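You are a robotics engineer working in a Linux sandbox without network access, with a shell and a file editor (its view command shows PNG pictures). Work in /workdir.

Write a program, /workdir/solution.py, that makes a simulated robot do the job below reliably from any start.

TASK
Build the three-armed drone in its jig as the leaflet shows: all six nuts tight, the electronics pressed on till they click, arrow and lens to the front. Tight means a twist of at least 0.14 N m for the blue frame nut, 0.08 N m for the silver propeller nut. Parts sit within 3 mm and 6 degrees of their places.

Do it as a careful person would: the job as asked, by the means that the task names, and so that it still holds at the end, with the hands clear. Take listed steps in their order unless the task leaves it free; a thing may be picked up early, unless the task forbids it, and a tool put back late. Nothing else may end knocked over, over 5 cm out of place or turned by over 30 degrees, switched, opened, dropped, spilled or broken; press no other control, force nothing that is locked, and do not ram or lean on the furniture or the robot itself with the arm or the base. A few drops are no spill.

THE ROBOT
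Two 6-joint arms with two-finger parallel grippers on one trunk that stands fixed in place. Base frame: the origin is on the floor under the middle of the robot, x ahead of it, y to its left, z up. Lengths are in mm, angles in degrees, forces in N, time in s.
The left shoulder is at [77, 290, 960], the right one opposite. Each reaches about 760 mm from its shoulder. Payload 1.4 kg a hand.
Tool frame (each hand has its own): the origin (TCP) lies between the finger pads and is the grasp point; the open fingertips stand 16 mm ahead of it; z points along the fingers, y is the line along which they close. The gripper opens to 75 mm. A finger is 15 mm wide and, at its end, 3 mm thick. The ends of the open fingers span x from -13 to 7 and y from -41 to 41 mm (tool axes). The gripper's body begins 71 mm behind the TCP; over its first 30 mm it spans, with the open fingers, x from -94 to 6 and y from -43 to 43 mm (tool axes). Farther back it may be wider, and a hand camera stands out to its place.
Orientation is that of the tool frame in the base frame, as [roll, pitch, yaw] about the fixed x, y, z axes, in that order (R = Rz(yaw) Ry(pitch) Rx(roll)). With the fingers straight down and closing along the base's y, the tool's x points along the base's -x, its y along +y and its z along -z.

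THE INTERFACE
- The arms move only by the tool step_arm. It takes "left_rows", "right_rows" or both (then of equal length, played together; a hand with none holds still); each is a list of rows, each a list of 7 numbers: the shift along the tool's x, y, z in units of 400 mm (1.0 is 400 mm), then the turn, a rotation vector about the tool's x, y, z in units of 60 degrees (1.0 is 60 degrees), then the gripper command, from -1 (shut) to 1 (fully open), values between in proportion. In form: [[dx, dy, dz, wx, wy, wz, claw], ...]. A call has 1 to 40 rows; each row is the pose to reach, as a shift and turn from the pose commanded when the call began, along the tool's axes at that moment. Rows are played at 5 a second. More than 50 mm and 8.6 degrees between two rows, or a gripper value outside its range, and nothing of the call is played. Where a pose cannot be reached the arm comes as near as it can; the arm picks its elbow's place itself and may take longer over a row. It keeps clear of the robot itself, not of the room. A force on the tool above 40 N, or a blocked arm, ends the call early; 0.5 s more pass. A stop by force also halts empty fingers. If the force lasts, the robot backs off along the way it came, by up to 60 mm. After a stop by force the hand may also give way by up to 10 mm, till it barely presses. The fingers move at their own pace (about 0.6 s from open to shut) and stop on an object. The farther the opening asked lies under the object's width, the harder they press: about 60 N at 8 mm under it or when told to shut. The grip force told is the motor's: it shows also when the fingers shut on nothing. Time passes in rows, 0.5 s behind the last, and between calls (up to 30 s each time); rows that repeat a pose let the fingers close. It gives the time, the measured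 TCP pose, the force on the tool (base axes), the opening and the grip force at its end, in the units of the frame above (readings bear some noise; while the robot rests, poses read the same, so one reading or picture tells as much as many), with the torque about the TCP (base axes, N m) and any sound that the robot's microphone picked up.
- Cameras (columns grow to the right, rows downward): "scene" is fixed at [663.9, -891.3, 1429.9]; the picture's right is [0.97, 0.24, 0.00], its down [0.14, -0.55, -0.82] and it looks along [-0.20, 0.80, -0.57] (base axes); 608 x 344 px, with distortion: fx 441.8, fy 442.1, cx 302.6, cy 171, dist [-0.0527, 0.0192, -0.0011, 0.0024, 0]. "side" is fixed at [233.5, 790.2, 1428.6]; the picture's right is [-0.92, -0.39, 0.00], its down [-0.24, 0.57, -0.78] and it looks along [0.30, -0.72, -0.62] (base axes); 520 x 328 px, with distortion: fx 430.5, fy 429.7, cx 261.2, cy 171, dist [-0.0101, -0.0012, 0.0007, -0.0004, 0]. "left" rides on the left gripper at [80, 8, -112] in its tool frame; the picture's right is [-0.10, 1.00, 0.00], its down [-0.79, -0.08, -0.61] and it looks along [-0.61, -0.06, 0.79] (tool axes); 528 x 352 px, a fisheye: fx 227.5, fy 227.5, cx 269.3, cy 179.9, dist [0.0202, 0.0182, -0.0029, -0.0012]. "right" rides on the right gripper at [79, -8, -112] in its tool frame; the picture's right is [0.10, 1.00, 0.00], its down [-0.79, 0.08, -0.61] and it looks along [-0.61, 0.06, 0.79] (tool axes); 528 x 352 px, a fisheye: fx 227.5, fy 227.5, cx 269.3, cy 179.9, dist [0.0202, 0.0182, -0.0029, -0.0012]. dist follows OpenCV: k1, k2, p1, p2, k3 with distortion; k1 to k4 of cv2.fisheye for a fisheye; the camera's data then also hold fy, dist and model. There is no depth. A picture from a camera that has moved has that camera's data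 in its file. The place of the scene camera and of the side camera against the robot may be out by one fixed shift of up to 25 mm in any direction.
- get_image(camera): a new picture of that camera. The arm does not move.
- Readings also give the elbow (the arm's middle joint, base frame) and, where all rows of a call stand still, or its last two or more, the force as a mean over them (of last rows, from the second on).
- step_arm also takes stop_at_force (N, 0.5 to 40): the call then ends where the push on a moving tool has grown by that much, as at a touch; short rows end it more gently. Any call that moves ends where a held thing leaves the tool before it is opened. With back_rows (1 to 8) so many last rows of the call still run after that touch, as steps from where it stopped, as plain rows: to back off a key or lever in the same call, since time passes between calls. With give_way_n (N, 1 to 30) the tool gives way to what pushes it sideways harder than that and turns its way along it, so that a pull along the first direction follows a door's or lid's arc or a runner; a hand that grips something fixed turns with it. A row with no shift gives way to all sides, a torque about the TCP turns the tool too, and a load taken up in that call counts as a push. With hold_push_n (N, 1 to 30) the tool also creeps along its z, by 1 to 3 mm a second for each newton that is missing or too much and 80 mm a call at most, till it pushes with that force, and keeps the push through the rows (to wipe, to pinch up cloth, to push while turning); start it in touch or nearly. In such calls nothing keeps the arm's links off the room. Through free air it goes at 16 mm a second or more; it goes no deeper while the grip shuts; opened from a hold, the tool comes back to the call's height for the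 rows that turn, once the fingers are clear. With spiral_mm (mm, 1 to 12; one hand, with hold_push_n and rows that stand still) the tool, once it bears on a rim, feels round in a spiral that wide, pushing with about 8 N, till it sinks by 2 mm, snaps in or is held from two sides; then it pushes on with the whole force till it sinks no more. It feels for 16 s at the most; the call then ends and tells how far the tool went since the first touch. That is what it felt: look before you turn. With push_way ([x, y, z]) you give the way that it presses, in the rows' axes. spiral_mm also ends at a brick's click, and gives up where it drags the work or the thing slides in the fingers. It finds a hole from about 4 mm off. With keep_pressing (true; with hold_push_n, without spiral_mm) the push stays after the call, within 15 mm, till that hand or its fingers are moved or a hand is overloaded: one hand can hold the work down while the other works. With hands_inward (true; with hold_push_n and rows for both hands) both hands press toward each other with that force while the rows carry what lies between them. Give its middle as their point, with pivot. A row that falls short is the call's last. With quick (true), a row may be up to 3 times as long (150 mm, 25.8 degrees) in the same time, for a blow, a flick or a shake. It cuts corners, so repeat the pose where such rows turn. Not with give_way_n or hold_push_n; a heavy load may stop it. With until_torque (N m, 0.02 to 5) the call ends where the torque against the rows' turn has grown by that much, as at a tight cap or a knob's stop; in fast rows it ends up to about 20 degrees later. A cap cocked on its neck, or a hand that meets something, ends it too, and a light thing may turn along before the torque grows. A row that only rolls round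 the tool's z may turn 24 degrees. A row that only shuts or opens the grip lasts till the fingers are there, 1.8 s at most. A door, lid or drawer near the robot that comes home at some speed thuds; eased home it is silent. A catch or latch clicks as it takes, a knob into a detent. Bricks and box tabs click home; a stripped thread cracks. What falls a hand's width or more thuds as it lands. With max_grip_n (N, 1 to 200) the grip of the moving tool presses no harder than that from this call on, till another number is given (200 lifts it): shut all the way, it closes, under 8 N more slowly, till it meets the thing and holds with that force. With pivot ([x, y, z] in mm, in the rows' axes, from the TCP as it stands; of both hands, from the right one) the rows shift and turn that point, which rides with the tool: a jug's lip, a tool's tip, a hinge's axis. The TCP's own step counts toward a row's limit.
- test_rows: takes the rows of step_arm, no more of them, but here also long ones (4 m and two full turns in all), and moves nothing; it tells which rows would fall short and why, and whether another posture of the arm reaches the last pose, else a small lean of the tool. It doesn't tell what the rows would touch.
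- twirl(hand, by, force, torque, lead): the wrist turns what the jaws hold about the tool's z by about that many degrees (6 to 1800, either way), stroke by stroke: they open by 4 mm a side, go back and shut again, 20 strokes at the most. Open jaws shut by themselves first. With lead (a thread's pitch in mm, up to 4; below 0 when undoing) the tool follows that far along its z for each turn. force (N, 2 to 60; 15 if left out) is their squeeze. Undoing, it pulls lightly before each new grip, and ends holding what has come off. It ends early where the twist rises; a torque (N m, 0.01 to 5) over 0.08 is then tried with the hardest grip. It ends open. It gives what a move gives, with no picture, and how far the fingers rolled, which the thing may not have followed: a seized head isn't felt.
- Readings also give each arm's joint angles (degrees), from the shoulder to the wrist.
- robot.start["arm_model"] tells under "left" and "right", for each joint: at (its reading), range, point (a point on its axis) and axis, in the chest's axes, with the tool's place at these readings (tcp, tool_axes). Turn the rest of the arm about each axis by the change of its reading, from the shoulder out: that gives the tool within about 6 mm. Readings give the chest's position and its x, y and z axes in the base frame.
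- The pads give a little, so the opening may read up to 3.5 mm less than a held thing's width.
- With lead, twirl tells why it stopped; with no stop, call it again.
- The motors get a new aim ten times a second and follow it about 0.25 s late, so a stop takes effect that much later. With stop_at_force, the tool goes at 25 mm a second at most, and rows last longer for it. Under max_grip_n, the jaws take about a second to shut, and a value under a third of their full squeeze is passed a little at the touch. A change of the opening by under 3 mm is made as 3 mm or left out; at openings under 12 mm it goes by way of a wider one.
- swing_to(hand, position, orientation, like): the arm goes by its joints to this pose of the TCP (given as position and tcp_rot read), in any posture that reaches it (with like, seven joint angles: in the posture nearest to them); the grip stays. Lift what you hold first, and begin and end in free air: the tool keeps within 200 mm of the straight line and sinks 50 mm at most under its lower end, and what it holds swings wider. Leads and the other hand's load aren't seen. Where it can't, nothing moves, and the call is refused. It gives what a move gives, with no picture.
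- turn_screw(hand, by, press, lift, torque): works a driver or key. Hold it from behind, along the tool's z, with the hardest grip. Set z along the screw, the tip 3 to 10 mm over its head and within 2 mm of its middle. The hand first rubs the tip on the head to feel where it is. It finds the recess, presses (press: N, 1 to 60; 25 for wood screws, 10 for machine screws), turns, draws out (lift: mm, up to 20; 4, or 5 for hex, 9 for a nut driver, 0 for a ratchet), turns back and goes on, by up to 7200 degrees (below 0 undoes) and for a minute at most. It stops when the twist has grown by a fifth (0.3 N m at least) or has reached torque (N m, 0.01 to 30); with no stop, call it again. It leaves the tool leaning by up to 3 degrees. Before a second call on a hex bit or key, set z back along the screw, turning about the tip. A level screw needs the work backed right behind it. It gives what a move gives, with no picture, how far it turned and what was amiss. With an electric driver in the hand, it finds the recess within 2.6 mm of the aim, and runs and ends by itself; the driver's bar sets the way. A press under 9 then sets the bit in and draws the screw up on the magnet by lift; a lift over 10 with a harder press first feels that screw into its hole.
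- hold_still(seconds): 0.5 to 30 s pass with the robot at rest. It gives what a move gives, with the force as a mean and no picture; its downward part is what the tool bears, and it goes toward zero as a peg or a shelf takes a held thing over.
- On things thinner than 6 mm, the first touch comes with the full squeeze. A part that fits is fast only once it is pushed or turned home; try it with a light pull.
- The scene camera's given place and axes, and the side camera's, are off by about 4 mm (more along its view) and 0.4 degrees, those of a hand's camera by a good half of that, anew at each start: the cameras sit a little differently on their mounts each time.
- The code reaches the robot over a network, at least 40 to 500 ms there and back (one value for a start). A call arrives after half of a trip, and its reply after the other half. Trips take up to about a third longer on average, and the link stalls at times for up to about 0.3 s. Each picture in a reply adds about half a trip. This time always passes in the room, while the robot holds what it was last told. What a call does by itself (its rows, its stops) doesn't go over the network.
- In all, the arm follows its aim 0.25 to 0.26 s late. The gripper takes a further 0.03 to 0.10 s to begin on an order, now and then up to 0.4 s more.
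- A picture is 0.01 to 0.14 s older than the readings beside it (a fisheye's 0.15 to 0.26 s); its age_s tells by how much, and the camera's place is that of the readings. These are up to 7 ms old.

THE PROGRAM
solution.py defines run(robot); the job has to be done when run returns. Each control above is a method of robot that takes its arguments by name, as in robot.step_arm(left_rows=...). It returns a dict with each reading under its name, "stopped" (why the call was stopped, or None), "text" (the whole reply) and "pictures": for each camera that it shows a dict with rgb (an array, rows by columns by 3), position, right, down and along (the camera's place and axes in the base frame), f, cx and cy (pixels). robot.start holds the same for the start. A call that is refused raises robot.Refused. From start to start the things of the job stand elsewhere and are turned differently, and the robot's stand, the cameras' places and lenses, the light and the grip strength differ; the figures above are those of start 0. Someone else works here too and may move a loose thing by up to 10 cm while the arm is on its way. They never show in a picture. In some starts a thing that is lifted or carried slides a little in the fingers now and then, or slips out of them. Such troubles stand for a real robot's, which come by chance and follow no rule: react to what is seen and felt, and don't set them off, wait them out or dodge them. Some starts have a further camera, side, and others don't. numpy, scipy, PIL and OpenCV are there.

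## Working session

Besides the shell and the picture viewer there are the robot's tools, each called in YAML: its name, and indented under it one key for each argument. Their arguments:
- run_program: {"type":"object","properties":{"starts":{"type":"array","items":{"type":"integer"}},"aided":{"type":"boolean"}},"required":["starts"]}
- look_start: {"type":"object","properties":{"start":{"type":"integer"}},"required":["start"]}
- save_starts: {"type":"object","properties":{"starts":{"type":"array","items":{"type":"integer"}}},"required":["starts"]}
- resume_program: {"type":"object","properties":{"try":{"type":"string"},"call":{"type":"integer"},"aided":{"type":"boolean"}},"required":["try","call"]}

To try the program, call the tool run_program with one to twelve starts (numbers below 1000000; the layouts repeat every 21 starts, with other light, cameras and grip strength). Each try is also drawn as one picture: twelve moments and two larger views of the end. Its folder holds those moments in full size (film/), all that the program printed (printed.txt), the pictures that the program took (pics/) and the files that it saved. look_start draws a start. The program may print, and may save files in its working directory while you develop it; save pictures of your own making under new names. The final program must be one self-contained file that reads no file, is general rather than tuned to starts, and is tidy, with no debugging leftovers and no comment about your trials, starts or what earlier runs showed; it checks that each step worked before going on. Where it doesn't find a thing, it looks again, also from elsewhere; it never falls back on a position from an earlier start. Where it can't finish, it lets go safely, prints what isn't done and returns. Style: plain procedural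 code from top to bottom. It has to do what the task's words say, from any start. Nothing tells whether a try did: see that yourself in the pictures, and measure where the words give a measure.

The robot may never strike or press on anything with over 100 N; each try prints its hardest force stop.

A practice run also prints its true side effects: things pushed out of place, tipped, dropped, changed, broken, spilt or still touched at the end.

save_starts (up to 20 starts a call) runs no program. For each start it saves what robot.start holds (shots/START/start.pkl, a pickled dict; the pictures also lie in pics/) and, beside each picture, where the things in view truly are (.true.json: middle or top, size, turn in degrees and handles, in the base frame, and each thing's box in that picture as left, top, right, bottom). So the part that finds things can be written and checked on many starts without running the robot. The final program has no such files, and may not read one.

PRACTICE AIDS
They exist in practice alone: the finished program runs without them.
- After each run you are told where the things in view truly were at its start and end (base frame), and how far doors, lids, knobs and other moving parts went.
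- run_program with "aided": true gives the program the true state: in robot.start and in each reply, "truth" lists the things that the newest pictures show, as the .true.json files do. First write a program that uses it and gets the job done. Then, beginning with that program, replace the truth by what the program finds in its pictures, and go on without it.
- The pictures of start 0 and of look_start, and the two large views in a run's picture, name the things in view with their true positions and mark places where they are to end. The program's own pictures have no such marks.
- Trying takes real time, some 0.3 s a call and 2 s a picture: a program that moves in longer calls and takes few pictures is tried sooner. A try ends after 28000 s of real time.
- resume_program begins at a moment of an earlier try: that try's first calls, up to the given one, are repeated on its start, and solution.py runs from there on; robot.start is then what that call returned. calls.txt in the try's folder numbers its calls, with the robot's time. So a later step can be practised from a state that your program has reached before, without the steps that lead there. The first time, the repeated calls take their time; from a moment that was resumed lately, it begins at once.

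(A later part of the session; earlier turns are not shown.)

```bash
cd /workdir; cat src/d_vision.py src/e_kinematics.py src/f_motion.py
```

```text
# ---------------------------------------------------------------- pictures, and fitting shapes to them

TINTS = np.array([[1 / 3, 1 / 3, 1 / 3], [0.9, -0.9, 0.0], [0.45, 0.45, -0.9]])


def make_view(picture):
    """A picture with its camera pose, balanced so that the mat is mid grey, as brightness and two tints."""
    at = np.eye(4)
    at[:3, :3] = Rotation.from_matrix(np.c_[picture["right"], picture["down"], picture["along"]]).as_matrix()
    at[:3, 3] = picture["position"]
    view = dict(at=at, f=np.array([picture["f"], picture.get("fy", picture["f"])]),
                c=np.array([picture["cx"], picture["cy"]]), k=np.array(picture.get("dist", np.zeros(5)), float),
                fisheye=picture.get("model") == "fisheye", hand=None, near=[])
    rgb = picture["rgb"].astype(np.float32)
    flat = rgb[::4, ::4].reshape(-1, 3)
    level = flat.mean(1)
    rays = unproject(view, np.mgrid[0:rgb.shape[0]:4, 0:rgb.shape[1]:4][::-1].reshape(2, -1).T)
    pale = flat[(level > 70) & (level < 235) & (np.ptp(flat, axis=1) < 0.25 * level) & (rays[:, 2] < -0.25)]
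    grey = np.median(pale, 0) if len(pale) > 50 else np.array(MAT)
    view["rgb"] = rgb * np.float32(MAT / grey)
    view["tints"] = cv2.GaussianBlur(view["rgb"] @ np.float32(TINTS.T), (0, 0), 0.5)
    return view


def project(view, points):
    p, k = carry(inverse(view["at"]), points), view["k"]
    if view["fisheye"]:
        r = np.hypot(p[..., 0], p[..., 1]) + 1e-9
        a = np.minimum(np.arctan2(r, p[..., 2]), 1.5)
        xy = p[..., :2] * (a * np.polyval(np.r_[k[3::-1], 1], a * a) / r)[..., None]
    else:
        x, y = np.moveaxis(np.clip(p[..., :2] / np.maximum(p[..., 2:], 1), -1.2, 1.2), -1, 0)
        r = x * x + y * y
        g = 1 + r * (k[0] + r * (k[1] + r * k[4]))
        xy = np.stack([x * g + 2 * k[2] * x * y + k[3] * (r + 2 * x * x),
                       y * g + 2 * k[3] * x * y + k[2] * (r + 2 * y * y)], -1)
    return xy * view["f"] + view["c"]


def unproject(view, pixels):
    xy, k = (np.reshape(pixels, (-1, 2)) - view["c"]) / view["f"], view["k"]
    if view["fisheye"]:
        r, a = np.linalg.norm(xy, axis=1) + 1e-9, np.linspace(0, 1.5, 600)
        a = np.interp(r, a * np.polyval(np.r_[k[3::-1], 1], a * a), a)
        rays = np.c_[xy * (np.sin(a) / r)[:, None], np.cos(a)]
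    else:
        rays = unit(np.c_[cv2.undistortPoints(xy[:, None], np.eye(3), k)[:, 0], np.ones(len(xy))])
    return rays @ view["at"][:3, :3].T


def in_picture(view, pixels, margin=4):
    high, wide = view["rgb"].shape[:2]
    inside = (pixels > margin).all(-1) & (pixels[..., 0] < wide - 1 - margin) & (pixels[..., 1] < high - 1 - margin)
    return inside & (np.linalg.norm(pixels - [wide / 2, high / 2], axis=-1) < (wide / 2 - 12 if view["fisheye"] else wide))


def sample(image, pixels):
    grid = np.float32(pixels).reshape(len(pixels), -1, 2)
    return cv2.remap(image, grid, None, cv2.INTER_LINEAR, borderMode=cv2.BORDER_REPLICATE).reshape(
        pixels.shape[:-1] + image.shape[2:])


def outline(view, form, at, others=(), spacing=2.0, most=900):
    """Points on the edges of a shape that the view should show, with the step in colour to expect across each."""
    eye = view["at"][:3, 3]
    to = carry(inverse(at), eye) - form["a"]
    f1, f2 = np.sum(form["n1"] * to, 1) > 0, np.sum(form["n2"] * to, 1) > 0
    crease = f1 & f2 & (np.sum(form["n1"] * form["n2"], 1) < 0.6)
    e = np.flatnonzero(((f1 != f2) | crease) & (form["trust"][form["owner"]] > 0))
    length = np.linalg.norm(form["b"][e] - form["a"][e], axis=1) / np.linalg.norm(to[e], axis=1) * view["f"][0]
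    ends = np.cumsum(length)
    marks = np.arange(0.3, ends[-1], max(spacing, ends[-1] / most))
    k = np.searchsorted(ends, marks)
    e, share = e[k], 1 - (ends[k] - marks) / length[k]
    local = form["a"][e] + share[:, None] * (form["b"][e] - form["a"][e])
    points, along = carry(at, local), unit(form["b"][e] - form["a"][e]) @ at[:3, :3].T
    pixels, far = project(view, points), np.linalg.norm(points - eye, axis=1)
    across = unit(np.cross(points - eye, along)) * (0.7 * far / view["f"][0])[:, None]
    tangent = unit(project(view, points + 0.1 * along) - pixels)
    normal = np.c_[-tangent[:, 1], tangent[:, 0]]
    normal *= np.sign(np.sum(normal * (project(view, points + across) - pixels), 1))[:, None]
    met = cast([(form, at), *view["near"], *others], eye, unit(np.r_[points - across, points + across] - eye))
    depth, body, part, facing, colour = [m.reshape((2, len(e)) + m.shape[1:]) for m in met]
    own = (body == 0) & (part == form["owner"][e])
    hidden = ~own & (depth < far - 2.5)
    plain = (np.abs(colour[0] - colour[1]).max(1) < 5) & (np.sum(facing[0] * facing[1], 1) > 0.8) & (body >= 0).all(0)
    keep = own.any(0) & ~hidden.any(0) & ~plain & in_picture(view, pixels)
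    found = dict(edge=e, share=share, local=local, pixels=pixels, normal=normal, trust=form["trust"][form["owner"][e]],
                 before=colour[0] @ TINTS.T, after=colour[1] @ TINTS.T, inside=(body == 0).T, open=(body < 0).any(0))
    return {name: values[keep] for name, values in found.items()}


def edge_strength(step, level, edges):
    """How well steps in colour (points x ... x 3) answer the expected ones."""
    form = (len(step),) + (1,) * (step.ndim - 2)
    want = (edges["after"] - edges["before"]).reshape(form + (3,))
    sure = np.clip((np.linalg.norm(want, axis=-1) - 15) / 35, 0, 0.9)
    agree = np.maximum(np.sum(step * unit(want), -1), 0)
    return (sure * agree + 0.7 * (1 - sure) * np.linalg.norm(step, axis=-1)) * 150 / (level + 50)


def find_edges(view, edges, reach):
    """For each outline point, how far along its normal the picture shows the edge, and how clearly."""
    t = np.arange(-reach - 1, reach + 1.01, 0.5)
    line = sample(view["tints"], edges["pixels"][:, None] + t[:, None] * edges["normal"][:, None])
    strength = edge_strength(line[:, 2:] - line[:, :-2], line[:, 1:-1, 0], edges)
    left, mid, right, t = strength[:, :-2], strength[:, 1:-1], strength[:, 2:], t[2:-2]
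    peaks = np.where((mid >= left) & (mid > right), np.sqrt(mid) * np.exp(-0.5 * (t / (0.7 * reach)) ** 2), 0)
    i, k = np.arange(len(peaks)), peaks.argmax(1)
    left, mid, right = left[i, k], mid[i, k], right[i, k]
    fine = np.clip(0.25 * (right - left) / (2 * mid - left - right + 1e-6), -0.3, 0.3)
    return t[k] + fine, np.where(peaks[i, k] > 0, np.clip((mid - 2.5) / 9, 0, 1), 0)


def edge_rates(view, points, normal, pivot):
    """How far edge points move along their normals for each mm of shift and degree of turn about the pivot."""
    base = project(view, points)
    rate = np.stack([np.sum((project(view, points + 0.05 * d) - base) * normal, 1) / 0.05 for d in np.eye(3)], 1)
    return np.c_[rate, np.radians(np.cross(points - pivot, rate))]


def fit(views, form, at, slack, others=(), reaches=(4, 2.5, 1.5), pivot=None, prior=None, axes=np.eye(3)):
    """The pose at which a shape's edges lie on those in the views, the share that do, and the pose's covariance.

    slack holds how far (three mm, three degrees, along axes, about the pivot) the pose may lie from the prior.
    """
    prior = at if prior is None else prior
    pivot = prior[:3, 3] if pivot is None else pivot
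    frame = np.kron(np.eye(2), axes)
    stiff = frame @ np.diag(1 / np.square(np.maximum(slack, 1e-3))) @ frame.T
    moved = at @ inverse(prior)
    x = np.r_[carry(moved, pivot) - pivot, turn_of(moved)]
    share, normal_matrix = 0.0, stiff
    for reach in reaches:
        rates, gaps, clear, trust = [], [], [], []
        for view in views:
            edges = outline(view, form, at, others)
            if len(edges["edge"]) > 3:
                gap, seen = find_edges(view, edges, reach)
                rates.append(edge_rates(view, carry(at, edges["local"]), edges["normal"], pivot + x[:3]))
                gaps.append(gap), clear.append(seen), trust.append(edges["trust"])
        if not rates:
            return at, 0.0, np.linalg.inv(stiff)
        rates, gaps, clear, trust = map(np.concatenate, (rates, gaps, clear, trust))
        step = np.zeros(6)
        for scale in np.geomspace(0.6 * reach, max(0.15 * reach, 0.35), 6):
            weight = clear * trust / (1 + ((gaps - rates @ step) / scale) ** 2) ** 2 / max(0.5, scale) ** 2
            normal_matrix = (rates.T * weight) @ rates + stiff
            step = np.linalg.solve(normal_matrix, (rates.T * weight) @ gaps - stiff @ x)
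        x = x + step
        at = about(pivot, x[:3], x[3:]) @ prior
        share = np.sum(trust * np.minimum(2 * clear, 1) * (np.abs(gaps - rates @ step) < 0.9)) / np.sum(trust)
    return at, share, np.linalg.inv(normal_matrix)


def slide(view, form, at, span, others=(), rolls=(0,)):
    """The shape's pose after the turn about the camera that best lays its outline on the picture."""
    eye, best = view["at"][:3, 3], (-1, at)
    edges = outline(view, form, at, others, most=450)
    if len(edges["edge"]) < 8:
        return at
    stride = 1.0 if span < 12 else 2.0
    soft = cv2.GaussianBlur(view["tints"], (0, 0), 0.6 * stride)
    points = carry(at, edges["local"])
    centre = points.mean(0)
    sight = unit(centre - eye)
    side = unit(np.cross(sight, view["at"][:3, 1]))
    basis = np.array([side, np.cross(sight, side)]) * np.degrees(1 / view["f"][0])
    flow = np.stack([project(view, carry(about(eye, turn=b), points)) - edges["pixels"] for b in basis], 1)
    line = np.arange(-span, span + 0.1, stride)
    grid = np.stack(np.meshgrid(line, line), -1).reshape(-1, 2)
    for roll in rolls:
        rolled = about(eye, turn=sight * roll)
        spots = project(view, carry(rolled, points))[:, None] + grid @ flow
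        a, b = (sample(soft, spots + s * stride * edges["normal"][:, None]) for s in (-0.8, 0.8))
        score = edges["trust"] @ np.tanh(edge_strength(b - a, (a[..., 0] + b[..., 0]) / 2, edges) / 30)
        score *= 1 - 0.12 * np.sum(grid ** 2, 1) / span ** 2
        if score.max() > best[0]:
            best = (score.max(), about(eye, turn=grid[score.argmax()] @ basis) @ rolled @ at)
    return best[1]


# ---------------------------------------------------------------- the arms' geometry

HANDS = ("left", "right")
SHOULDER = {"left": np.array([60.0, 300, 960]), "right": np.array([60.0, -300, 960])}
UPPER, FORE, BEND, WRIST, HAND, STEP = 264.0, 252.24, 13.76, 74.0, 166.6, 44.0


def tool_at(place, yaw=0.0, pitch=0.0):
    """The tool pose with level closing line whose fingers point down, and by pitch toward the heading yaw."""
    return pose(place, [0, 0, yaw]) @ pose(turn=[0, 180 - pitch, 0])


def joints_for(hand, at):
    """Joint angles for tool poses (... x 4 x 4), and how many mm of stretch the arm has left."""
    x, z = at[..., :3, 0], at[..., :3, 2]
    w = at[..., :3, 3] - STEP * x - HAND * z - SHOULDER[hand]
    swing = np.arctan2(w[..., 1], w[..., 0])
    out = np.stack([np.cos(swing), np.sin(swing), 0 * swing], -1)
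    across = np.cross(UP, out)
    dip = np.arctan2(np.sum(z * out, -1), z[..., 2]) % (2 * np.pi)
    r, h = np.hypot(w[..., 0], w[..., 1]) - 20 - WRIST * np.sin(dip), w[..., 2] - WRIST * np.cos(dip)
    elbow = np.arccos(np.clip((r * r + h * h - UPPER ** 2 - FORE ** 2) / (2 * UPPER * FORE), -1, 1))
    lift = np.arctan2(r, h) - np.arctan2(FORE * np.sin(elbow), UPPER + FORE * np.cos(elbow))
    x0 = np.cos(dip)[..., None] * out - np.sin(dip)[..., None] * UP
    roll = np.arctan2(np.sum(x * np.cross(z, x0), -1), np.sum(x * x0, -1))
    q = np.stack([swing, lift, elbow, dip - lift - elbow, np.arcsin(np.clip(np.sum(z * across, -1), -1, 1)), roll], -1)
    return np.degrees(q) + [0, 0, BEND, -BEND, 90, 0], UPPER + FORE - np.hypot(r, h)


def tool_for(hand, q):
    swing, lift, elbow, wrist, sway, roll = np.radians(q)
    out, across = np.array([np.cos(swing), np.sin(swing), 0]), np.array([-np.sin(swing), np.cos(swing), 0])
    upper, fore, last = (np.sin(a) * out + np.cos(a) * UP for a in (lift, lift + elbow - np.radians(BEND), lift + elbow + wrist))
    z, x0 = np.sin(sway) * last - np.cos(sway) * across, np.cross(across, last)
    x = np.cos(roll) * x0 + np.sin(roll) * np.cross(z, x0)
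    at = np.eye(4)
    at[:3, :3] = np.c_[x, np.cross(z, x), z]
    at[:3, 3] = SHOULDER[hand] + 20 * out + UPPER * upper + FORE * fore + WRIST * last + HAND * z + STEP * x
    return at


def ease(hand, at):
    """How much room (about mm or degrees) tool poses leave to the arm's limits; below 0 they are out of reach."""
    q, stretch = joints_for(hand, at)
    return np.min([stretch, 88 - abs(q[..., 3]), 85 - abs(q[..., 4] - 90), 118 - abs(q[..., 5]), 165 - q[..., 2],
                   100 - abs(q[..., 0]), q[..., 1] + 40], 0)

# ---------------------------------------------------------------- moving and looking with a hand
# The readings differ from the true pose by joint offsets and sag. These are learnt from pictures of the jig.

OFFSETS = np.array([0, 0, 0, 0, 0, 0, 0.7, -0.4, 0.5])
OFFSETS_SPREAD = np.array([1.5, 1.5, 1.5, 2.5, 2.5, 2, 0.7, 0.7, 0.7])
PLAY = np.array([0.15, 0.12, 0.15, 0.25, 0.25, 0.3])


def gap(a, b):
    """Shift and turn from pose b to pose a."""
    return np.r_[a[:3, 3] - b[:3, 3], turn_of(a @ inverse(b))]


def raised(at, height):
    return pose([0, 0, height]) @ at


def take_readings(job, reply):
    for hand in HANDS:
        if hand + "_position" in reply:
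            read = pose(reply[hand + "_position"])
            read[:3, :3] = Rotation.from_euler("xyz", reply[hand + "_tcp_rot"], degrees=True).as_matrix()
            job[hand].update(read=read, width=reply[hand + "_gripper_width"], force=np.array(reply[hand + "_ft_force"]),
                             torque=np.array(reply[hand + "_wrist_torque"]))


def joint_errors(q, offsets):
    wrist = 0.5 * np.sin(np.radians(q[1] + q[2] + q[3]))
    elbow = 0.63 * np.sin(np.radians(q[1] + q[2] - BEND)) + wrist
    return offsets[:6] + np.r_[0, offsets[6:] * [0.66 * np.sin(np.radians(q[1])) + elbow, elbow, 2 * wrist], 0, 0]


def true_pose(job, hand, read=None, offsets=None):
    read = job[hand]["read"] if read is None else read
    q = joints_for(hand, read)[0]
    errors = joint_errors(q, job[hand]["offsets"] if offsets is None else offsets)
    return tool_for(hand, q + errors) @ inverse(tool_for(hand, q)) @ read


def wish(job, hand):
    """The true pose that the present command stands for."""
    return true_pose(job, hand, job[hand]["aim"])


def command_for(job, hand, at):
    q = read = joints_for(hand, at)[0]
    for _ in range(2):
        read = q - joint_errors(read, job[hand]["offsets"])
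    return tool_for(hand, read)


def line(a, b, step=40.0, turn=7.0):
    """Poses in a straight line from a (left out) to b."""
    way = gap(b, a)
    n = int(max(np.linalg.norm(way[:3]) / step, np.linalg.norm(way[3:]) / turn)) + 1
    return [about(a[:3, 3], way[:3] * k / n, way[3:] * k / n) @ a for k in range(1, n + 1)]


def move(job, hand, way, **options):
    """Plays a way of true tool poses as rows; a number in it sets the opening. Tells whether all rows were played."""
    arm = job[hand]
    aims, longest = [(arm["aim"], arm["opening"])], 3 if options.get("quick") else 1
    for step in way:
        aim, opening = aims[-1]
        aims += [(at, opening) for at in line(aim, command_for(job, hand, step), 48 * longest, 8.3 * longest)
                 ] if np.ndim(step) else [(aim, step)]
    for first in range(1, len(aims), 40):
        steps = [(inverse(arm["aim"]) @ aim, opening) for aim, opening in aims[first:first + 40]]
        rows = [np.r_[at[:3, 3] / 400, turn_of(at) / 60, np.clip(opening / 37.5 - 1, -1, 1)].tolist() for at, opening in steps]
        reply = job["robot"].step_arm(**{hand + "_rows": rows}, **options)
        take_readings(job, reply)
        job["heard"] += reply["text"] + "\n"
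        arm["aim"], arm["opening"] = aims[first + len(steps) - 1]
        if reply["stopped"] or any("out of reach" in name for name in reply):
            arm["aim"] = arm["read"]
            return False
    return True


def slide_to(job, hand, at, step=40.0, rest=0, **options):
    return move(job, hand, line(wish(job, hand), at, step) + [at] * rest, **options)


def find_mount(job, hand, picture):
    """The camera's pose on its hand, corrected by where the picture shows the fingers."""
    view, fingers = make_view(picture), finger_shape(job[hand]["width"])
    view["at"] = inverse(job[hand]["read"]) @ view["at"]
    at, share, _ = fit([view], fingers, slide(view, fingers, np.eye(4), 8), [2, 2, 3, 0.25, 0.25, 0.25], reaches=(4, 3, 2, 1.5),
                       pivot=view["at"][:3, 3], prior=np.eye(4), axes=view["at"][:3, :3])
    return inverse(at) @ view["at"] if share > 0.4 else view["at"]


def place_view(job, view, tool):
    arm = job[view["hand"]]
    view.update(tool=tool, at=tool @ arm["mount"], near=[(finger_shape(view["width"]), tool)])


def snap(job, hand, picture=None):
    """A picture of a hand's camera, placed by the readings."""
    view = make_view(picture or job["robot"].get_image(camera=hand)["pictures"][hand])
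    view.update(hand=hand, read=job[hand]["read"], width=job[hand]["width"], anchored=False)
    place_view(job, view, true_pose(job, hand))
    return view


def bodies(job, *left_out, near=None, radius=260):
    """Shapes and poses of the jig and of the parts that stand somewhere."""
    out = [(SHAPES[p["kind"]], p["at"]) for p in job["parts"] if p["state"] in ("loose", "fitted")
           and not any(p is q for q in left_out) and (near is None or np.linalg.norm(p["at"][:3, 3] - near) < radius)]
    return [(SHAPES["jig"], job["jig"])] + out


def carried(job, view):
    part = job[view["hand"]]["held"]
    return [(SHAPES[part["kind"]], view["tool"] @ part["grip"])] if part else []


def rates_of(function, x):
    base = function(x)
    return np.array([gap(function(x + 0.01 * d), base) / 0.01 for d in np.eye(len(x))]).T


def joint_play(job, view):
    rates = rates_of(lambda q: tool_for(view["hand"], q), joints_for(view["hand"], view["read"])[0]) * PLAY
    return rates @ rates.T + np.diag([0.3, 0.3, 0.3, 0.03, 0.03, 0.03])


def sight_jig(job, view, wide=False):
    """The tool pose at which the jig lies on a picture and its covariance, or None."""
    form, at, others = SHAPES["jig"], job["jig"], bodies(job, near=job["jig"][:3, 3])[1:] + carried(job, view)
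    if len(outline(view, form, at, others)["edge"]) < 90:
        return None
    start = slide(view, form, at, *((36, others, (-5, -2.5, 0, 2.5, 5)) if wide else (8, others)))
    found, share, cov = fit([view], form, start, [12, 12, 12, 5, 5, 5] if wide else [2, 2, 2, 0.7, 0.7, 0.7], others,
                            (8, 6, 4, 3, 2, 1.5) if wide else (4, 3, 2, 1.5), view["tool"][:3, 3], at)
    return (at @ inverse(found) @ view["tool"], 6 * cov) if share > 0.5 else None


def observe(job, hand, learn=True):
    """A picture of a hand's camera, placed by the jig where it shows; that also refines the hand's offsets."""
    view, arm = snap(job, hand), job[hand]
    sighted = sight_jig(job, view)
    if sighted:
        if learn:
            rates = rates_of(lambda x: true_pose(job, hand, offsets=x), arm["offsets"])
            doubt = arm["doubt"] + np.diag(np.square(0.05 * OFFSETS_SPREAD))
            gain = doubt @ rates.T @ np.linalg.inv(rates @ doubt @ rates.T + sighted[1] + joint_play(job, view))
            arm.update(offsets=arm["offsets"] + gain @ gap(sighted[0], view["tool"]), doubt=doubt - gain @ rates @ doubt)
        place_view(job, view, sighted[0])
        view["anchored"] = True
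    return view
```

```bash
cd /workdir; cat src/h_planning.py src/i_handling.py dev/xlib2.py
```

```text
# ---------------------------------------------------------------- room for the hand, ways and grasps

# Where a part may be pinched: point, width, headings of the hand in the part's axes, and a handicap.
ANY, SQUARE, ALONG, ACROSS = range(0, 360, 15), (0, 90, 180, 270), (0, 180), (90, 270)
PINCHES = {
    "arm": [((18, 0, 6), 14, ALONG, 0), ((42, 0, 7), 14, ALONG, 1), ((-10, 0, 6), 14, ALONG, 4), ((60, 0, 6), 14, ALONG, 3),
            ((82, 0, 19), 23.5, ANY, 6)],
    "plate": [((-42, 0, 4), 60, ALONG, 0), ((-30, 0, 4), 60, ALONG, 0), ((38, 0, 3), 60, ALONG, 3), ((-70, 0, 3), 60, ALONG, 5),
              ((62, 0, 3), 60, ALONG, 5), ((38, -19, 22), 4, ANY, 4)],
    "frame nut": [((0, 0, 7), 18, ANY, 0)],
    "battery": [((0, 0, 12), 28, ACROSS, 0), ((0, 0, 12), 54, ALONG, 1), ((0, 14, 12), 28, ACROSS, 3), ((0, -14, 12), 28, ACROSS, 3)],
    "controller": [((0, 0, 10), 34, SQUARE, 0)],
    "camera": [((0, 0, 13), 19, ALONG, 0)],
    "receiver": [((0, 0, 10), 18, ALONG, 0), ((0, 0, 10), 14, ACROSS, 0)],
    "antenna": [((0, 0, 43), 14.6, ANY, 0), ((0, 0, 24), 3.6, ANY, 2)],
    "GPS": [((0, 0, 13), 25.4, ANY, 0)],
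    "propeller": [((0, 0, 5.5), 15, ALONG, 0)],
    "propeller nut": [((0, 0, 7), 16.4, ANY, 0)],
}
SYMMETRY = {"frame nut": 24, "battery": 2, "receiver": 2, "antenna": 24, "GPS": 24, "propeller": 2, "propeller nut": 24}


def skin(form, spacing=3.0):
    """Points on the edges and the upper faces of a shape."""
    if "skin" not in form:
        count = np.ceil(np.linalg.norm(form["b"] - form["a"], axis=1) / spacing).astype(int)
        points = [np.linspace(a, b, n + 1) for a, b, n in zip(form["a"], form["b"], count)]
        low, high = form["a"].min(0), form["a"].max(0)
        floor = np.mgrid[low[0]:high[0]:spacing, low[1]:high[1]:spacing, 0:1].reshape(3, -1).T
        rays = unit(floor - 1e5 * UP)
        far = cast([(form, np.eye(4))], 1e5 * UP, rays)[0]
        points = np.concatenate(points + [1e5 * UP + rays[far < np.inf] * far[far < np.inf, None]])
        form["skin"] = points[np.unique(np.round(points / 1.5), axis=0, return_index=True)[1]]
    return form["skin"]


def obstacles(job, *left_out):
    return np.concatenate([carry(at, skin(form)) for form, at in bodies(job, *left_out)] + [job["clutter"]])


@functools.lru_cache(maxsize=None)
def hand_solids(width, opening):
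    """The half of the hand at positive y, with the room that a finger sweeps between a width and an opening."""
    a, b = width / 2, opening / 2
    waist = rect(-25, 7, a, b + 7.5)
    return [solid(waist, -11, 16, BLACK, rect(-4.5, 7, a, b + 3)), solid(rect(-78, 7, a + 2, b + 36), -71, -11, BLACK, waist),
            solid(rect(-108, 10, -1, max(50, b + 42)), -100, -64, BLACK), solid(rect(-140, -10, -1, 40), -250, -100, BLACK),
            solid(rect(-15, 88, -1, 18), -130, -118, BLACK),
            solid(rect(-11, 11, -1, 26), -22, 2, BLACK, at=pose([80, 0, -112], [0, -37.6, 0]))]


def room(tools, points, width, opening):
    """For each tool pose, how far the hand stays from the points, and its lowest height over the mat."""
    solids, out = hand_solids(width, opening), np.full(len(tools), 15.0)
    corners = np.concatenate([s["v"] for s in solids])
    corners = np.r_[corners, corners * [1, -1, 1]]
    lowest = (tools[:, 2, :3] @ corners.T - 4 * (corners[:, 2] < -50)).min(1) + tools[:, 2, 3]
    for k, tool in enumerate(tools):
        x, y, z = local = tool[:3, :3].T @ points.T - (tool[:3, 3] @ tool[:3, :3])[:, None]
        local[1] = np.abs(y)
        local = local[:, (z < 23) & (y < opening / 2 + 22 - 0.5 * z) & (np.abs(x) < 30 - 1.2 * z)]
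        for s in solids:
            out[k] = (s["normals"] @ local - s["offsets"][:, None]).max(0).min(initial=out[k])
    return out, lowest - MAT_TOP


def grasps(kind):
    """All ways to hold a part: the tool's pose in the part's axes, the width, a merit, and a number shared by alike ones."""
    form = SHAPES[kind]
    if "grasps" not in form:
        found, groups, period = [], {}, 360 // SYMMETRY.get(kind, 1)
        for k, (point, width, yaws, handicap) in enumerate(PINCHES[kind]):
            for yaw in yaws:
                for pitch in (*range(-180, -50, 15), *range(-50, 30, 10), *range(28, 60, 3), *range(60, 180, 15)):
                    for depth in (2.5, 4, 5.5, 7.5):
                        tool = tool_at(point, yaw, pitch) @ pose([-1.2 - 3 * np.sin(np.radians(pitch)), 0, depth - 16])
                        name = (k, yaw % period, pitch, depth)
                        found.append(dict(tool=tool, width=width, merit=depth - 1.5 - handicap - 0.12 * abs(pitch - 5), name=name,
                                          group=groups.setdefault(name, len(groups))))
        form.update(grasps=found, fits={}, **{key: np.array([g[key] for g in found]) for key in ("tool", "merit", "group")})
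    return form["grasps"]


def reach_rating(hand, tools, hover, least):
    """From 0 down, how near to the arm's limits tool poses are; -inf where they are beyond them or lie too flat."""
    reach = np.minimum(ease(hand, tools), ease(hand, raised(tools, hover)))
    usable = (reach > least) & (np.abs(tools[..., 2, 1]) < 0.3) & (tools[..., 2, 2] < -0.5)
    return np.where(usable, 4 * np.log(np.clip(reach, 1, 30) / 30), -np.inf)


def room_rating(kind, grasp, at, points, extra):
    """From 0 down, how much room a grasp of a part at a pose has, with the fingers extra mm wider; -inf with none."""
    form, width, tool = SHAPES[kind], grasp["width"], at @ grasp["tool"]
    if grasp["group"] not in form["fits"]:
        form["fits"][grasp["group"]] = room(grasp["tool"][None], skin(form), width + 3, width + 3)[0][0] > 0.4
    if not form["fits"][grasp["group"]]:
        return -np.inf
    free, low = room(np.array([tool, raised(tool, 12)]), points, width, min(width + extra, 75))
    if free.min() < 0.3 or low[0] < min(carry(at, form["a"])[:, 2].min() - MAT_TOP, 0) - 0.5:
        return -np.inf
    return 6 * np.log(min(free.min(), 6) / 6.6 + 0.6 / 6.6)


def best_carry(hand, kind, start, goal, points, exact=True, floor=-60.0):
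    """The best alike grasps to take a part at one pose and to put it at another: (rating, taking, putting) or None."""
    every, form, best = grasps(kind), SHAPES[kind], None
    reach = [reach_rating(hand, start @ form["tool"], 0, 3), reach_rating(hand, goal @ form["tool"], 25, 8 if exact else 3)]
    hopes = np.full((3, form["group"].max() + 1), -np.inf)
    for row, values in zip(hopes, (*reach, form["merit"])):
        np.maximum.at(row, form["group"], values)
    for group in np.argsort(-hopes.sum(0)):
        if hopes[:, group].sum() <= floor:
            break
        rating, chosen = hopes[:, group].sum(), []
        for side, (at, extra) in enumerate(((start, 12), (goal, 7))):
            top, members = (floor - rating + hopes[side, group], None), np.flatnonzero(form["group"] == group)
            for k in members[np.argsort(-reach[side][members], kind="stable")]:
                if reach[side][k] > top[0]:
                    value = reach[side][k] + room_rating(kind, every[k], at, points, extra)
                    top = (value, every[k]) if value > top[0] else top
            if top[1] is None:
                break
            rating += top[0] - hopes[side, group]
            chosen.append(top[1])
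        if len(chosen) == 2:
            floor, best = rating, (rating, *chosen)
    return best


def height_map(job):
    """The greatest height within about 14 mm of each place of a 4 mm grid."""
    heights, points = np.full((300, 400), MAT_TOP, np.float32), obstacles(job)
    np.maximum.at(heights, map_cells(points), points[:, 2])
    return cv2.dilate(heights, cv2.getStructuringElement(cv2.MORPH_ELLIPSE, (9, 9)))


def map_cells(points):
    return tuple(np.clip((points[..., k] + shift) / 4, 0, last).astype(int) for k, shift, last in ((0, 100, 299), (1, 800, 399)))


def above(hand, at, height):
    """A pose raised, and drawn toward the shoulder where it would else stretch the arm more."""
    least = min(joints_for(hand, at)[1], 14) - 0.1
    ways = np.array([pose(d * unit((SHOULDER[hand] - at[:3, 3]) * [1, 1, 0]) + height * UP) for d in range(0, 150, 2)]) @ at
    return ways[np.argmax(joints_for(hand, ways)[1] > least)]


def travel(job, hand, goal, opening=None):
    """Takes a hand up, over everything that is known, and down to a pose."""
    start, part, heights = wish(job, hand), job[hand]["held"], height_map(job)
    solids = hand_solids(0, round(max(job[hand]["width"], opening or 0)))
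    hull = np.concatenate([np.linspace(s["v"][a], s["v"][b], 7) for s in solids for a, b in s["edges"][:, :2]])
    hull = np.concatenate([hull, hull * [1, -1, 1]] + ([carry(part["grip"], skin(SHAPES[part["kind"]])[::3])] if part else []))
    for level in np.arange(min(start[2, 3], goal[2, 3]), 1000, 10):
        ends = [above(hand, at, max(level - at[2, 3], 0)) for at in (start, goal)]
        a, b = (joints_for(hand, at)[0] for at in ends)
        count = int(max(np.linalg.norm(gap(*ends)[:3]) / 28, np.linalg.norm(gap(*ends)[3:]) / 6, np.abs(b - a).max() / 6)) + 2
        way = [tool_for(hand, q) for q in np.linspace(a, b, count)]
        points = np.array([carry(at, hull) for at in way])
        if (points[..., 2] - heights[map_cells(points)]).min() > 10:
            break
    rise = line(start, ends[0], 12) + [ends[0]] if np.linalg.norm(gap(start, ends[0])[:3]) > 3 else []
    fall = [ends[1]] + line(ends[1], goal, 12) if np.linalg.norm(gap(goal, ends[1])[:3]) > 3 else []
    return move(job, hand, rise + ([] if opening is None else [opening]) + way[1:] + fall + [goal])


def park(job, hand):
    side = np.sign(SHOULDER[hand][1])
    home = tool_at([290, 420 * side, 960], 25 * side, 15)
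    if np.linalg.norm(gap(home, wish(job, hand))[:3]) > 30:
        travel(job, hand, home)


def other(hand):
    return HANDS[hand == "left"]

# ---------------------------------------------------------------- taking and putting parts

LEAD_IN = np.array([0.7, 0.5, -1.0, 0.5, 0.5, 0.7])


def goal_of(job, seat):
    return (job["jig"] if seat["base"] is None else seat["base"]["at"]) @ pose(seat["place"], [0, 0, seat["yaw"]])


def refit(job, part, views, slack, span=0):
    """Corrects a standing part's pose from views. Tells what share of its edges is where it should be."""
    form, others = SHAPES[part["kind"]], bodies(job, part, near=part["at"][:3, 3]) + carried(job, views[-1])
    start = slide(views[-1], form, part["at"], span, others) if span else part["at"]
    at, share, _ = fit(views, form, start, slack, others, (5, 3, 2, 1.5) if span else (3, 2, 1.5),
                       carry(part["at"], form["middle"].mean(0)), part["at"])
    if share > 0.4:
        part["at"] = at
    return share


def refit_held(job, view, part):
    """Corrects a held part's pose in the fingers, also where it has slid. Tells what share of its edges is found."""
    form, tool = SHAPES[part["kind"]], view["tool"]
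    others, prior, pinch = bodies(job, near=tool[:3, 3]), tool @ part["taken"], carry(tool, [1, 0, 11])
    at, share, _ = fit([view], form, tool @ part["grip"], [0.5, 0.3, 0.5, 0.5, 1, 0.5], others, (3, 2, 1.5), pinch, prior, tool[:3, :3])
    if share < 0.9 * part["share"]:
        for pitch, turns, gain in ((0, [0.5, 1.5, 0.5], 0.06), (0, [5, 10, 3], 0.15), (-10, [5, 10, 3], 0.15), (10, [5, 10, 3], 0.15)):
            start = slide(view, form, about(pinch, turn=pitch * tool[:3, 1]) @ prior, 11, others)
            slid, more, _ = fit([view], form, start, [1.2, 0.7, 1.2, *turns], others, (5, 4, 3, 2, 1.5), pinch, prior, tool[:3, :3])
            if more > share + gain:
                at, share, part["taken"] = slid, more, inverse(tool) @ slid
                say("    slid", gap(inverse(tool) @ at, inverse(tool) @ prior), share)  #DBG
    part.update(grip=inverse(tool) @ at, share=min(max(share, 0.55), 0.95 * part["share"] + 0.05 * share))
    say("    held", gap(part["grip"], part["taken"]), share)  #DBG
    return share


def tip_height(tool):
    return carry(tool, [[7, 0, 16], [-5, 0, 16]])[:, 2].min()


def descend(job, hand, at, height=16.0, lead=0.0, **options):
    """Comes down slowly onto a pose; with a lead, each joint turns the same way at the end, whatever its friction."""
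    way = line(above(hand, at, height), at, 2.5)
    for k, share in enumerate(lead * np.clip(1 - np.arange(len(way)) / 5, 0, 1)):
        way[k] = tool_for(hand, joints_for(hand, way[k])[0] + share * LEAD_IN)
    return move(job, hand, line(wish(job, hand), way[0], 12) + way + [at], **options)


def take(job, hand, part, grasp):
    width, arm = grasp["width"], job[hand]
    park(job, other(hand))
    travel(job, hand, above(hand, part["at"] @ grasp["tool"], 45), min(width + 14, 75))
    share = refit(job, part, [observe(job, hand)], [6, 6, 1.5, 1, 1, 5], 14)
    say("take", part["kind"], hand, grasp["name"], share, gap(part["at"], np.eye(4)))  #DBG
    trim, drop = np.array([0, 0, -2.5]), None
    for attempt in range(5):
        goal, ground = part["at"] @ grasp["tool"], carry(part["at"], SHAPES[part["kind"]]["a"])[:, 2].min()
        clear = tip_height(goal) - ground
        touch = attempt > 0 and clear < (12 if drop is None else 2)
        goal = above(hand, goal, 14) if attempt == 0 else goal
        descend(job, hand, pose(np.r_[trim[:2], -clear - 10] if touch else trim) @ goal, 26 if touch else 16)
        view = snap(job, hand)
        drop = ground - tip_height(view["tool"]) if touch else drop
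        place_view(job, view, raised(view["tool"], drop or 0))
        share = refit(job, part, [view], [3, 3, 0.1, 0.5, 0.5, 2], 6)
        miss = gap(above(hand, part["at"] @ grasp["tool"], 14 * (attempt == 0)), view["tool"])[:3]
        say("  miss", miss, share, drop, clear)  #DBG
        off = np.abs([miss @ np.cross(view["tool"][:3, 1], UP), miss @ view["tool"][:3, 1], miss[2] * (clear >= 2)])
        if attempt > 0 and (off < np.array([1.5, 1.8, 1.0]) + 0.25 * attempt).all():
            break
        trim = trim + (np.r_[0.6 * miss[:2], -drop] if touch else 0.6 * miss)
    seen = inverse(view["tool"]) @ part["at"] @ grasp["tool"]
    move(job, hand, [0, 0], max_grip_n=200)
    grip = pose(seen[:3, 3] * [1, 0, 1], turn_of(seen) * [0, 1, 0]) @ inverse(grasp["tool"])
    part.update(state="held", grip=grip, taken=grip, share=share)
    arm["held"] = part
    say("  width", arm["width"], gap(grip, inverse(grasp["tool"])))  #DBG
    slide_to(job, hand, above(hand, true_pose(job, hand), 20), 5)
    refit_held(job, snap(job, hand), part)
    return True


def misfit(job, hand, part, seat):
    """Shift and turn that would bring the held part to its seat, as the hand's camera shows both."""
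    view = observe(job, hand)
    if seat["base"] is not None:
        share = refit(job, seat["base"], [view], [0.3, 0.3, 0.2, 0.2, 0.2, 0.3])
        say("    base", share, gap(inverse(job["jig"]) @ seat["base"]["at"], np.eye(4)))  #DBG
    refit_held(job, view, part)
    at, goal = view["tool"] @ part["grip"], goal_of(job, seat)
    miss = gap(goal, at)
    if SYMMETRY.get(part["kind"], 1) > 2:
        miss[3:] = np.degrees(np.cross(at[:3, 2], goal[:3, 2]))
    say("  misfit", miss, view["anchored"])  #DBG
    return miss, at[:3, 3], unit(at[:3, 3] - view["at"][:3, 3])


def line_up(job, hand, part, seat):
    """Holds the part right over its seat, a little higher than where it can touch."""
    height = seat["entry"] + 5
    at = raised(goal_of(job, seat) @ inverse(part["grip"]), height - 2.5)
    travel(job, hand, above(hand, at, 22))
    for gain in (1.0, 0.7, 0.5):
        descend(job, hand, at, 20, 1)
        miss, place, _ = misfit(job, hand, part, seat)
        miss[2] += height
        at = about(place, gain * miss[:3], gain * miss[3:]) @ wish(job, hand)
        if np.linalg.norm(miss[:2]) < 1.5 and np.abs(miss[2:]).max() < 1.5:
            break
    return raised(at, -height)


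def circling(at, radii):
    return [pose([r * np.cos(0.9 * k), r * np.sin(0.9 * k), 0]) @ at for k, r in enumerate(radii)]


def let_go(job, hand, part, state):
    arm = job[hand]
    part.update(state=state, at=true_pose(job, hand) @ part["grip"])
    move(job, hand, [min(arm["width"] + 8, 75)] * 2)
    arm["held"] = None
    slide_to(job, hand, above(hand, true_pose(job, hand), 35), 5)

import pickle, time, json
np.set_printoptions(suppress=True,precision=2,linewidth=200)
def say(*a): print(*[round(float(x),2) if isinstance(x,(float,np.floating)) else x for x in a],flush=True)
NAMES={'motor arm':('arm',0,(31.65,0,22)),'orange propeller':('propeller',0,(0,0,4)),'upper frame plate':('plate',90,(-7,0,18)),'blue frame nut':('frame nut',0,(0,0,6)),'silver propeller nut':('propeller nut',0,(0,0,9.4)),'flight controller':('controller',90,(0,0,7)),'flight battery':('battery',90,(0,0,9)),'nose camera':('camera',90,(-4.7,0,10.3))}
def truth_parts(truth):
    out=[]
    for t in truth:
        if t['name'] not in NAMES: continue
        k,dy,c=NAMES[t['name']]; out.append(dict(kind=k,state='loose',at=pose(t['centre'],[0,0,t['yaw']+dy])@pose(-np.array(c))))
    return out
def dev_start(robot,jig,extra):
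    job=dict(robot=robot,heard='',jig=jig,clutter=np.zeros((0,3)),parts=truth_parts(robot.start['truth'])+[dict(kind=k,state='loose',at=a) for k,a in extra])
    for h in HANDS: job[h]=dict(opening=75.,held=None,offsets=OFFSETS.astype(float),doubt=np.diag(OFFSETS_SPREAD**2))
    take_readings(job,robot.start)
    for h in HANDS:
        job[h]['aim']=job[h]['read']; job[h]['mount']=find_mount(job,h,robot.start['pictures'][h])
    for h in HANDS:
        park(job,other(h)); s=np.sign(SHOULDER[h][1])
        for T in (tool_at([450,70*s,880],-20*s,20),tool_at([420,150*s,870],70*s,0),tool_at([470,90*s,870],-90*s,-10),tool_at([600,20*s,880],-25*s,42)):
            travel(job,h,T); v=snap(job,h); r=sight_jig(job,v,True)
            if r:
                a=job[h]; rates=rates_of(lambda x:true_pose(job,h,offsets=x),a['offsets']); g=a['doubt']@rates.T@np.linalg.inv(rates@a['doubt']@rates.T+r[1]+joint_play(job,v))
                say(h,gap(r[0],v['tool'])); a.update(offsets=a['offsets']+g@gap(r[0],v['tool']),doubt=a['doubt']-g@rates@a['doubt'])
    return job
def dump(job,name):
    pickle.dump({k:v for k,v in job.items() if k not in('robot','views')},open(name+'.pkl','wb')); say('DUMP',name,'t',job['robot'].get_image(camera='scene').get('t'))
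def restore(robot,path):
    job=pickle.load(open(path,'rb')); job['robot']=robot; return job
def of(job,kind,state='loose'): return [p for p in job['parts'] if p['kind']==kind and p['state']==state]
def fetch(job,parts,seat):
    c=[]
    for p in parts:
        pts=obstacles(job,p)
        for h in HANDS:
            r=best_carry(h,p['kind'],p['at'],goal_of(job,seat),pts)
            if r: c.append((r,h,p))
    (rating,a,b),h,part=max(c,key=lambda c:c[0][0]); say('PLAN',part['kind'],h,rating,a['name'])
    take(job,h,part,a); part['grip']=part['taken']=part['grip']@a['tool']@inverse(b['tool']); return h,part
def state(job,h,tag): say(tag,'lag',gap(job[h]['read'],job[h]['aim']),'F',job[h]['force'],'T',job[h]['torque'],'w',job[h]['width'])
def heard(job):
    l=[x for x in job['heard'].split('\n') if x and not x.startswith(('left','right','chest','t:'))]; job['heard']=''
    if l: say('HEARD',l)
def insert(job,h,part,seat,push=4):
    home=line_up(job,h,part,seat); entry=seat['entry']
    for attempt in range(6):
        descend(job,h,raised(home,entry-6),28,1)
        miss,place,ray=misfit(job,h,part,seat); z0=true_pose(job,h)[2,3]+miss[2]; H=lambda:true_pose(job,h)[2,3]-z0
        say('touch',H(),job[h]['force'])
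        for r in (2.5,4):
            if H()<entry-3: break
            at=wish(job,h); move(job,h,circling(at,[r/2]+[r]*7+[r/2,0,0])); say('circle',r,H(),job[h]['force'],gap(job[h]['read'],job[h]['aim']))
        if H()<entry-3: break
        home=about(place,0.7*miss[:3]*[1,1,0])@home
    else: say('NOT IN'); return None
    slide_to(job,h,raised(home,-push),2.5,1); say('down',H(),job[h]['force'])
    for r in (2,3):
        if H()<1.5: break
        at=wish(job,h); move(job,h,circling(at,[r/2]+[r]*7+[r/2,0,0])); say('circle',r,H(),job[h]['force'])
    misfit(job,h,part,seat); heard(job); return H
class Timed:
    def __init__(s,r): s.r=r; s.t={}; s.start=r.start; s.Refused=r.Refused; s.t0=time.time(); s.truth=r.start.get('truth')
    def __getattr__(s,n):
        def f(**k):
            t=time.time(); r=getattr(s.r,n)(**k); e=s.t.setdefault(n,[0,0]); e[0]+=1; e[1]+=time.time()-t; s.last=r
            s.truth=r.get('truth') or s.truth
            return r
        return f
    def report(s): say('TIME',time.time()-s.t0,'cpu',time.process_time(),{k:(a,round(b)) for k,(a,b) in s.t.items()})
def truth(job,name,near):
    T=[t for t in job['robot'].truth or [] if name in t['name']]
    if T: t=min(T,key=lambda t:np.linalg.norm(np.array(t['centre'])-near)); say('   TRUTH',{k:v for k,v in t.items() if k not in('box','name')})
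```

```bash
cd /workdir; cat dev/ld.py; for f in dev/x8.py dev/x9.py dev/x13.py; do echo "#### $f"; cat $f; done; ls dev runs
```

```text
import glob,sys,pickle,json
sys.path.insert(0,'/workdir/dev')
for _f in sorted(glob.glob('/workdir/src/*.py')):
    exec(compile(open(_f).read(),_f,'exec'))
def sheet(ims,cols,path,scale=1):
    ims=[np.clip(i,0,255).astype(np.uint8) for i in ims]
    ims=[cv2.resize(i,None,fx=scale,fy=scale,interpolation=cv2.INTER_CUBIC) if scale!=1 else i for i in ims]
    H=max(i.shape[0] for i in ims);W=max(i.shape[1] for i in ims)
    rows=(len(ims)+cols-1)//cols
    out=np.zeros((rows*H,cols*W,3),np.uint8)
    for k,i in enumerate(ims):
        out[k//cols*H:k//cols*H+i.shape[0],k%cols*W:k%cols*W+i.shape[1]]=i
        cv2.putText(out,str(k),(k%cols*W+3,k//cols*H+14),0,0.5,(255,255,0),1)
    cv2.imwrite(path,out[:,:,::-1])
def overlay(view,bodies,centre=None,size=(200,150),z=3,others=(),gain=1.0):
    c=view['c'] if centre is None else project(view,np.array(centre,float))
    o=c-np.array(size)/2
    M=np.array([[z,0,-o[0]*z],[0,z,-o[1]*z]],float)
    im=np.clip(cv2.warpAffine(view['rgb']*gain,M,(int(size[0]*z),int(size[1]*z)),flags=cv2.INTER_CUBIC),0,255).astype(np.uint8).copy()
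    for k,(f,a) in enumerate(bodies):
        e=outline(view,f,a,list(others)+[b for j,b in enumerate(bodies) if j!=k],spacing=max(1.0,4/z),most=3000)
        for p in e['pixels']:
            q=(p-o)*z
            if 0<=q[0]<im.shape[1]-1 and 0<=q[1]<im.shape[0]-1: im[int(round(q[1])),int(round(q[0]))]=(0,255,0)
    return im
def orthov(view,at,w,h,res):
    u,v=np.meshgrid(np.arange(-w/2,w/2,res),np.arange(h/2,-h/2,-res))
    X=carry(at,np.stack([u,v,0*u],-1))
    return cv2.remap(view['rgb'],np.float32(project(view,X)),None,cv2.INTER_CUBIC)
np.set_printoptions(suppress=True,precision=2,linewidth=200)
def say(*a): print(*[round(float(x),2) if isinstance(x,(float,np.floating)) else x for x in a],flush=True)
def load_pic(path):
    p=json.load(open(path[:-4]+'.json')); p['rgb']=cv2.imread(path)[:,:,::-1].copy(); return p
_NM={}
def load_view(job,path,width,start=0):
    h='left' if 'left' in path else 'right'
    if (start,h) not in _NM:
        st=pickle.load(open(f'/workdir/shots/{start}/start.pkl','rb')); j={k:{} for k in HANDS}; take_readings(j,st)
        _NM[start,h]=inverse(j[h]['read'])@make_view(st['pictures'][h])['at']
    p=load_pic(path); job[h].update(read=make_view(p)['at']@inverse(_NM[start,h]),width=width)
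    return snap(job,h,p)
#### dev/x8.py
def run(robot):
    job=dev_start(robot,pose([476,26,742]),[('receiver',pose([687.9,138.6,742])),('GPS',pose([687.1,-40.7,742])),('antenna',pose([594.4,-56.3,742]))])
    dump(job,'cal')
    for (x,y),yaw in list(zip(STUDS,(90,-90,0))):
        seat=dict(base=None,place=(x,y,30),yaw=yaw,entry=23.5)
        h,part=fetch(job,of(job,'arm'),seat)
        if not insert(job,h,part,seat): return
        let_go(job,h,part,'fitted'); part['at']=goal_of(job,seat)
        say(refit(job,part,[observe(job,h)],[2,2,2,2,2,2]),gap(part['at'],goal_of(job,seat)))
        dump(job,'arm%d'%yaw)
    seat=dict(base=None,place=(0,0,39),yaw=0,entry=14.5)
    h,part=fetch(job,of(job,'plate'),seat)
    if not insert(job,h,part,seat): return
    let_go(job,h,part,'fitted'); part['at']=goal_of(job,seat)
    say(refit(job,part,[observe(job,h)],[2,2,2,2,2,2]),gap(part['at'],goal_of(job,seat)))
    dump(job,'plate')
#### dev/x9.py
def run(robot):
    robot=Timed(robot); job=restore(robot,'/workdir/dev/plate0.pkl')
    job['jig']=pose([475.5,25,743])
    for A in of(job,'arm','fitted'): A['at']=pose([-.5,-1,0])@A['at']
    P=of(job,'plate','fitted')[0]; P['at']=job['jig']@pose([0,0,39])
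    A=of(job,'arm','fitted')[0]
    for A in of(job,'arm','fitted'):
        if A['at'][1,3]>50: A.update(state='loose',at=pose([408,-132,742],[0,0,-57])@pose([-31.65,0,0]))
    seat=dict(base=None,place=(0,-44,52),yaw=0,entry=2.5)
    h,part=fetch(job,of(job,'frame nut'),seat); entry=2.5
    truth(job,'blue',job[h]['read'][:3,3])
    home=line_up(job,h,part,seat); g=goal_of(job,seat)[:3,3]
    for attempt in range(2):
        descend(job,h,raised(home,entry-7),28,1)
        miss,place,ray=misfit(job,h,part,seat); z0=true_pose(job,h)[2,3]+miss[2]; H=lambda:true_pose(job,h)[2,3]-z0
        state(job,h,'touch %.1f'%H()); truth(job,'blue',g); heard(job)
        if H()<0: break
        home=about(place,0.8*miss[:3]*[1,1,0])@home
    dump(job,'nut_on')
    for kw in (dict(by=180,force=15,lead=1),dict(by=360,force=15,lead=1),dict(by=1800,force=15,lead=1,torque=0.2)):
        r=robot.twirl(hand=h,**kw); take_readings(job,r); job['heard']+=r['text']; say(kw,r['t'],H(),[k for k in r if not k.startswith(HANDS)]); heard(job)
        job[h]['aim']=job[h]['read']; job[h]['held']=None; snap(job,h); truth(job,'blue',g); say(gap(true_pose(job,h),np.eye(4)))
    robot.report()
#### dev/x13.py
def run(robot):
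    robot=Timed(robot); job=restore(robot,'/workdir/dev/near.pkl'); h='right'; g=np.array([475.5,-19,794.]); job[h]['held']=None
    c=np.array([475.7,-19,786.5]); snap(job,h)
    T=lambda yaw,pitch,z=0: tool_at(c+[0,0,7+z],yaw,pitch)@pose([-1-3*np.sin(np.radians(pitch)),0,4-16])
    pitch=12; y0=130
    for grip in (18,25,33,45,60,200):
        A=[T(y,pitch) for y in np.linspace(y0,y0-60,13)]
        move(job,h,[0,0],max_grip_n=grip); state(job,h,'grip %d %s'%(grip,robot.last['right_grasp_force']))
        for i in range(0,12,3):
            move(job,h,A[i+1:i+4]); state(job,h,'  turn %s'%[(t['yaw'],t['centre'][2]) for t in robot.truth if 'blue' in t['name'] and t['centre'][2]>760]); heard(job)
        move(job,h,[28]+A[::-2][1:])
    robot.report()
dev:
P.json
P1.json
ba.pkl
ba.py
cal0.pkl
e1.py
e2.py
e3.py
fba.py
geo.py
kcal.py
kin.py
layouts.py
ld.py
lib0.py
lib1.py
near.pkl
nut_on.pkl
plate0.pkl
pm.py
pnp0.py
turned.pkl
view.py
x1.py
x10.py
x11.py
x12.py
x13.py
x2.py
x3.py
x4.py
x5.py
x6.py
x7.py
x8.py
x9.py
xlib.py
xlib2.py

runs:
002_start1
003_start0
004_start0
005_start2
005_start3
005_start6
006_start0
007_start0
008_start0
008_start5
009_start3
010_start0
011_start0
012_start0
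013_start0
014_start0
015_start0
016_start0
017_start0
018_start0
019_start0
020_start0
```

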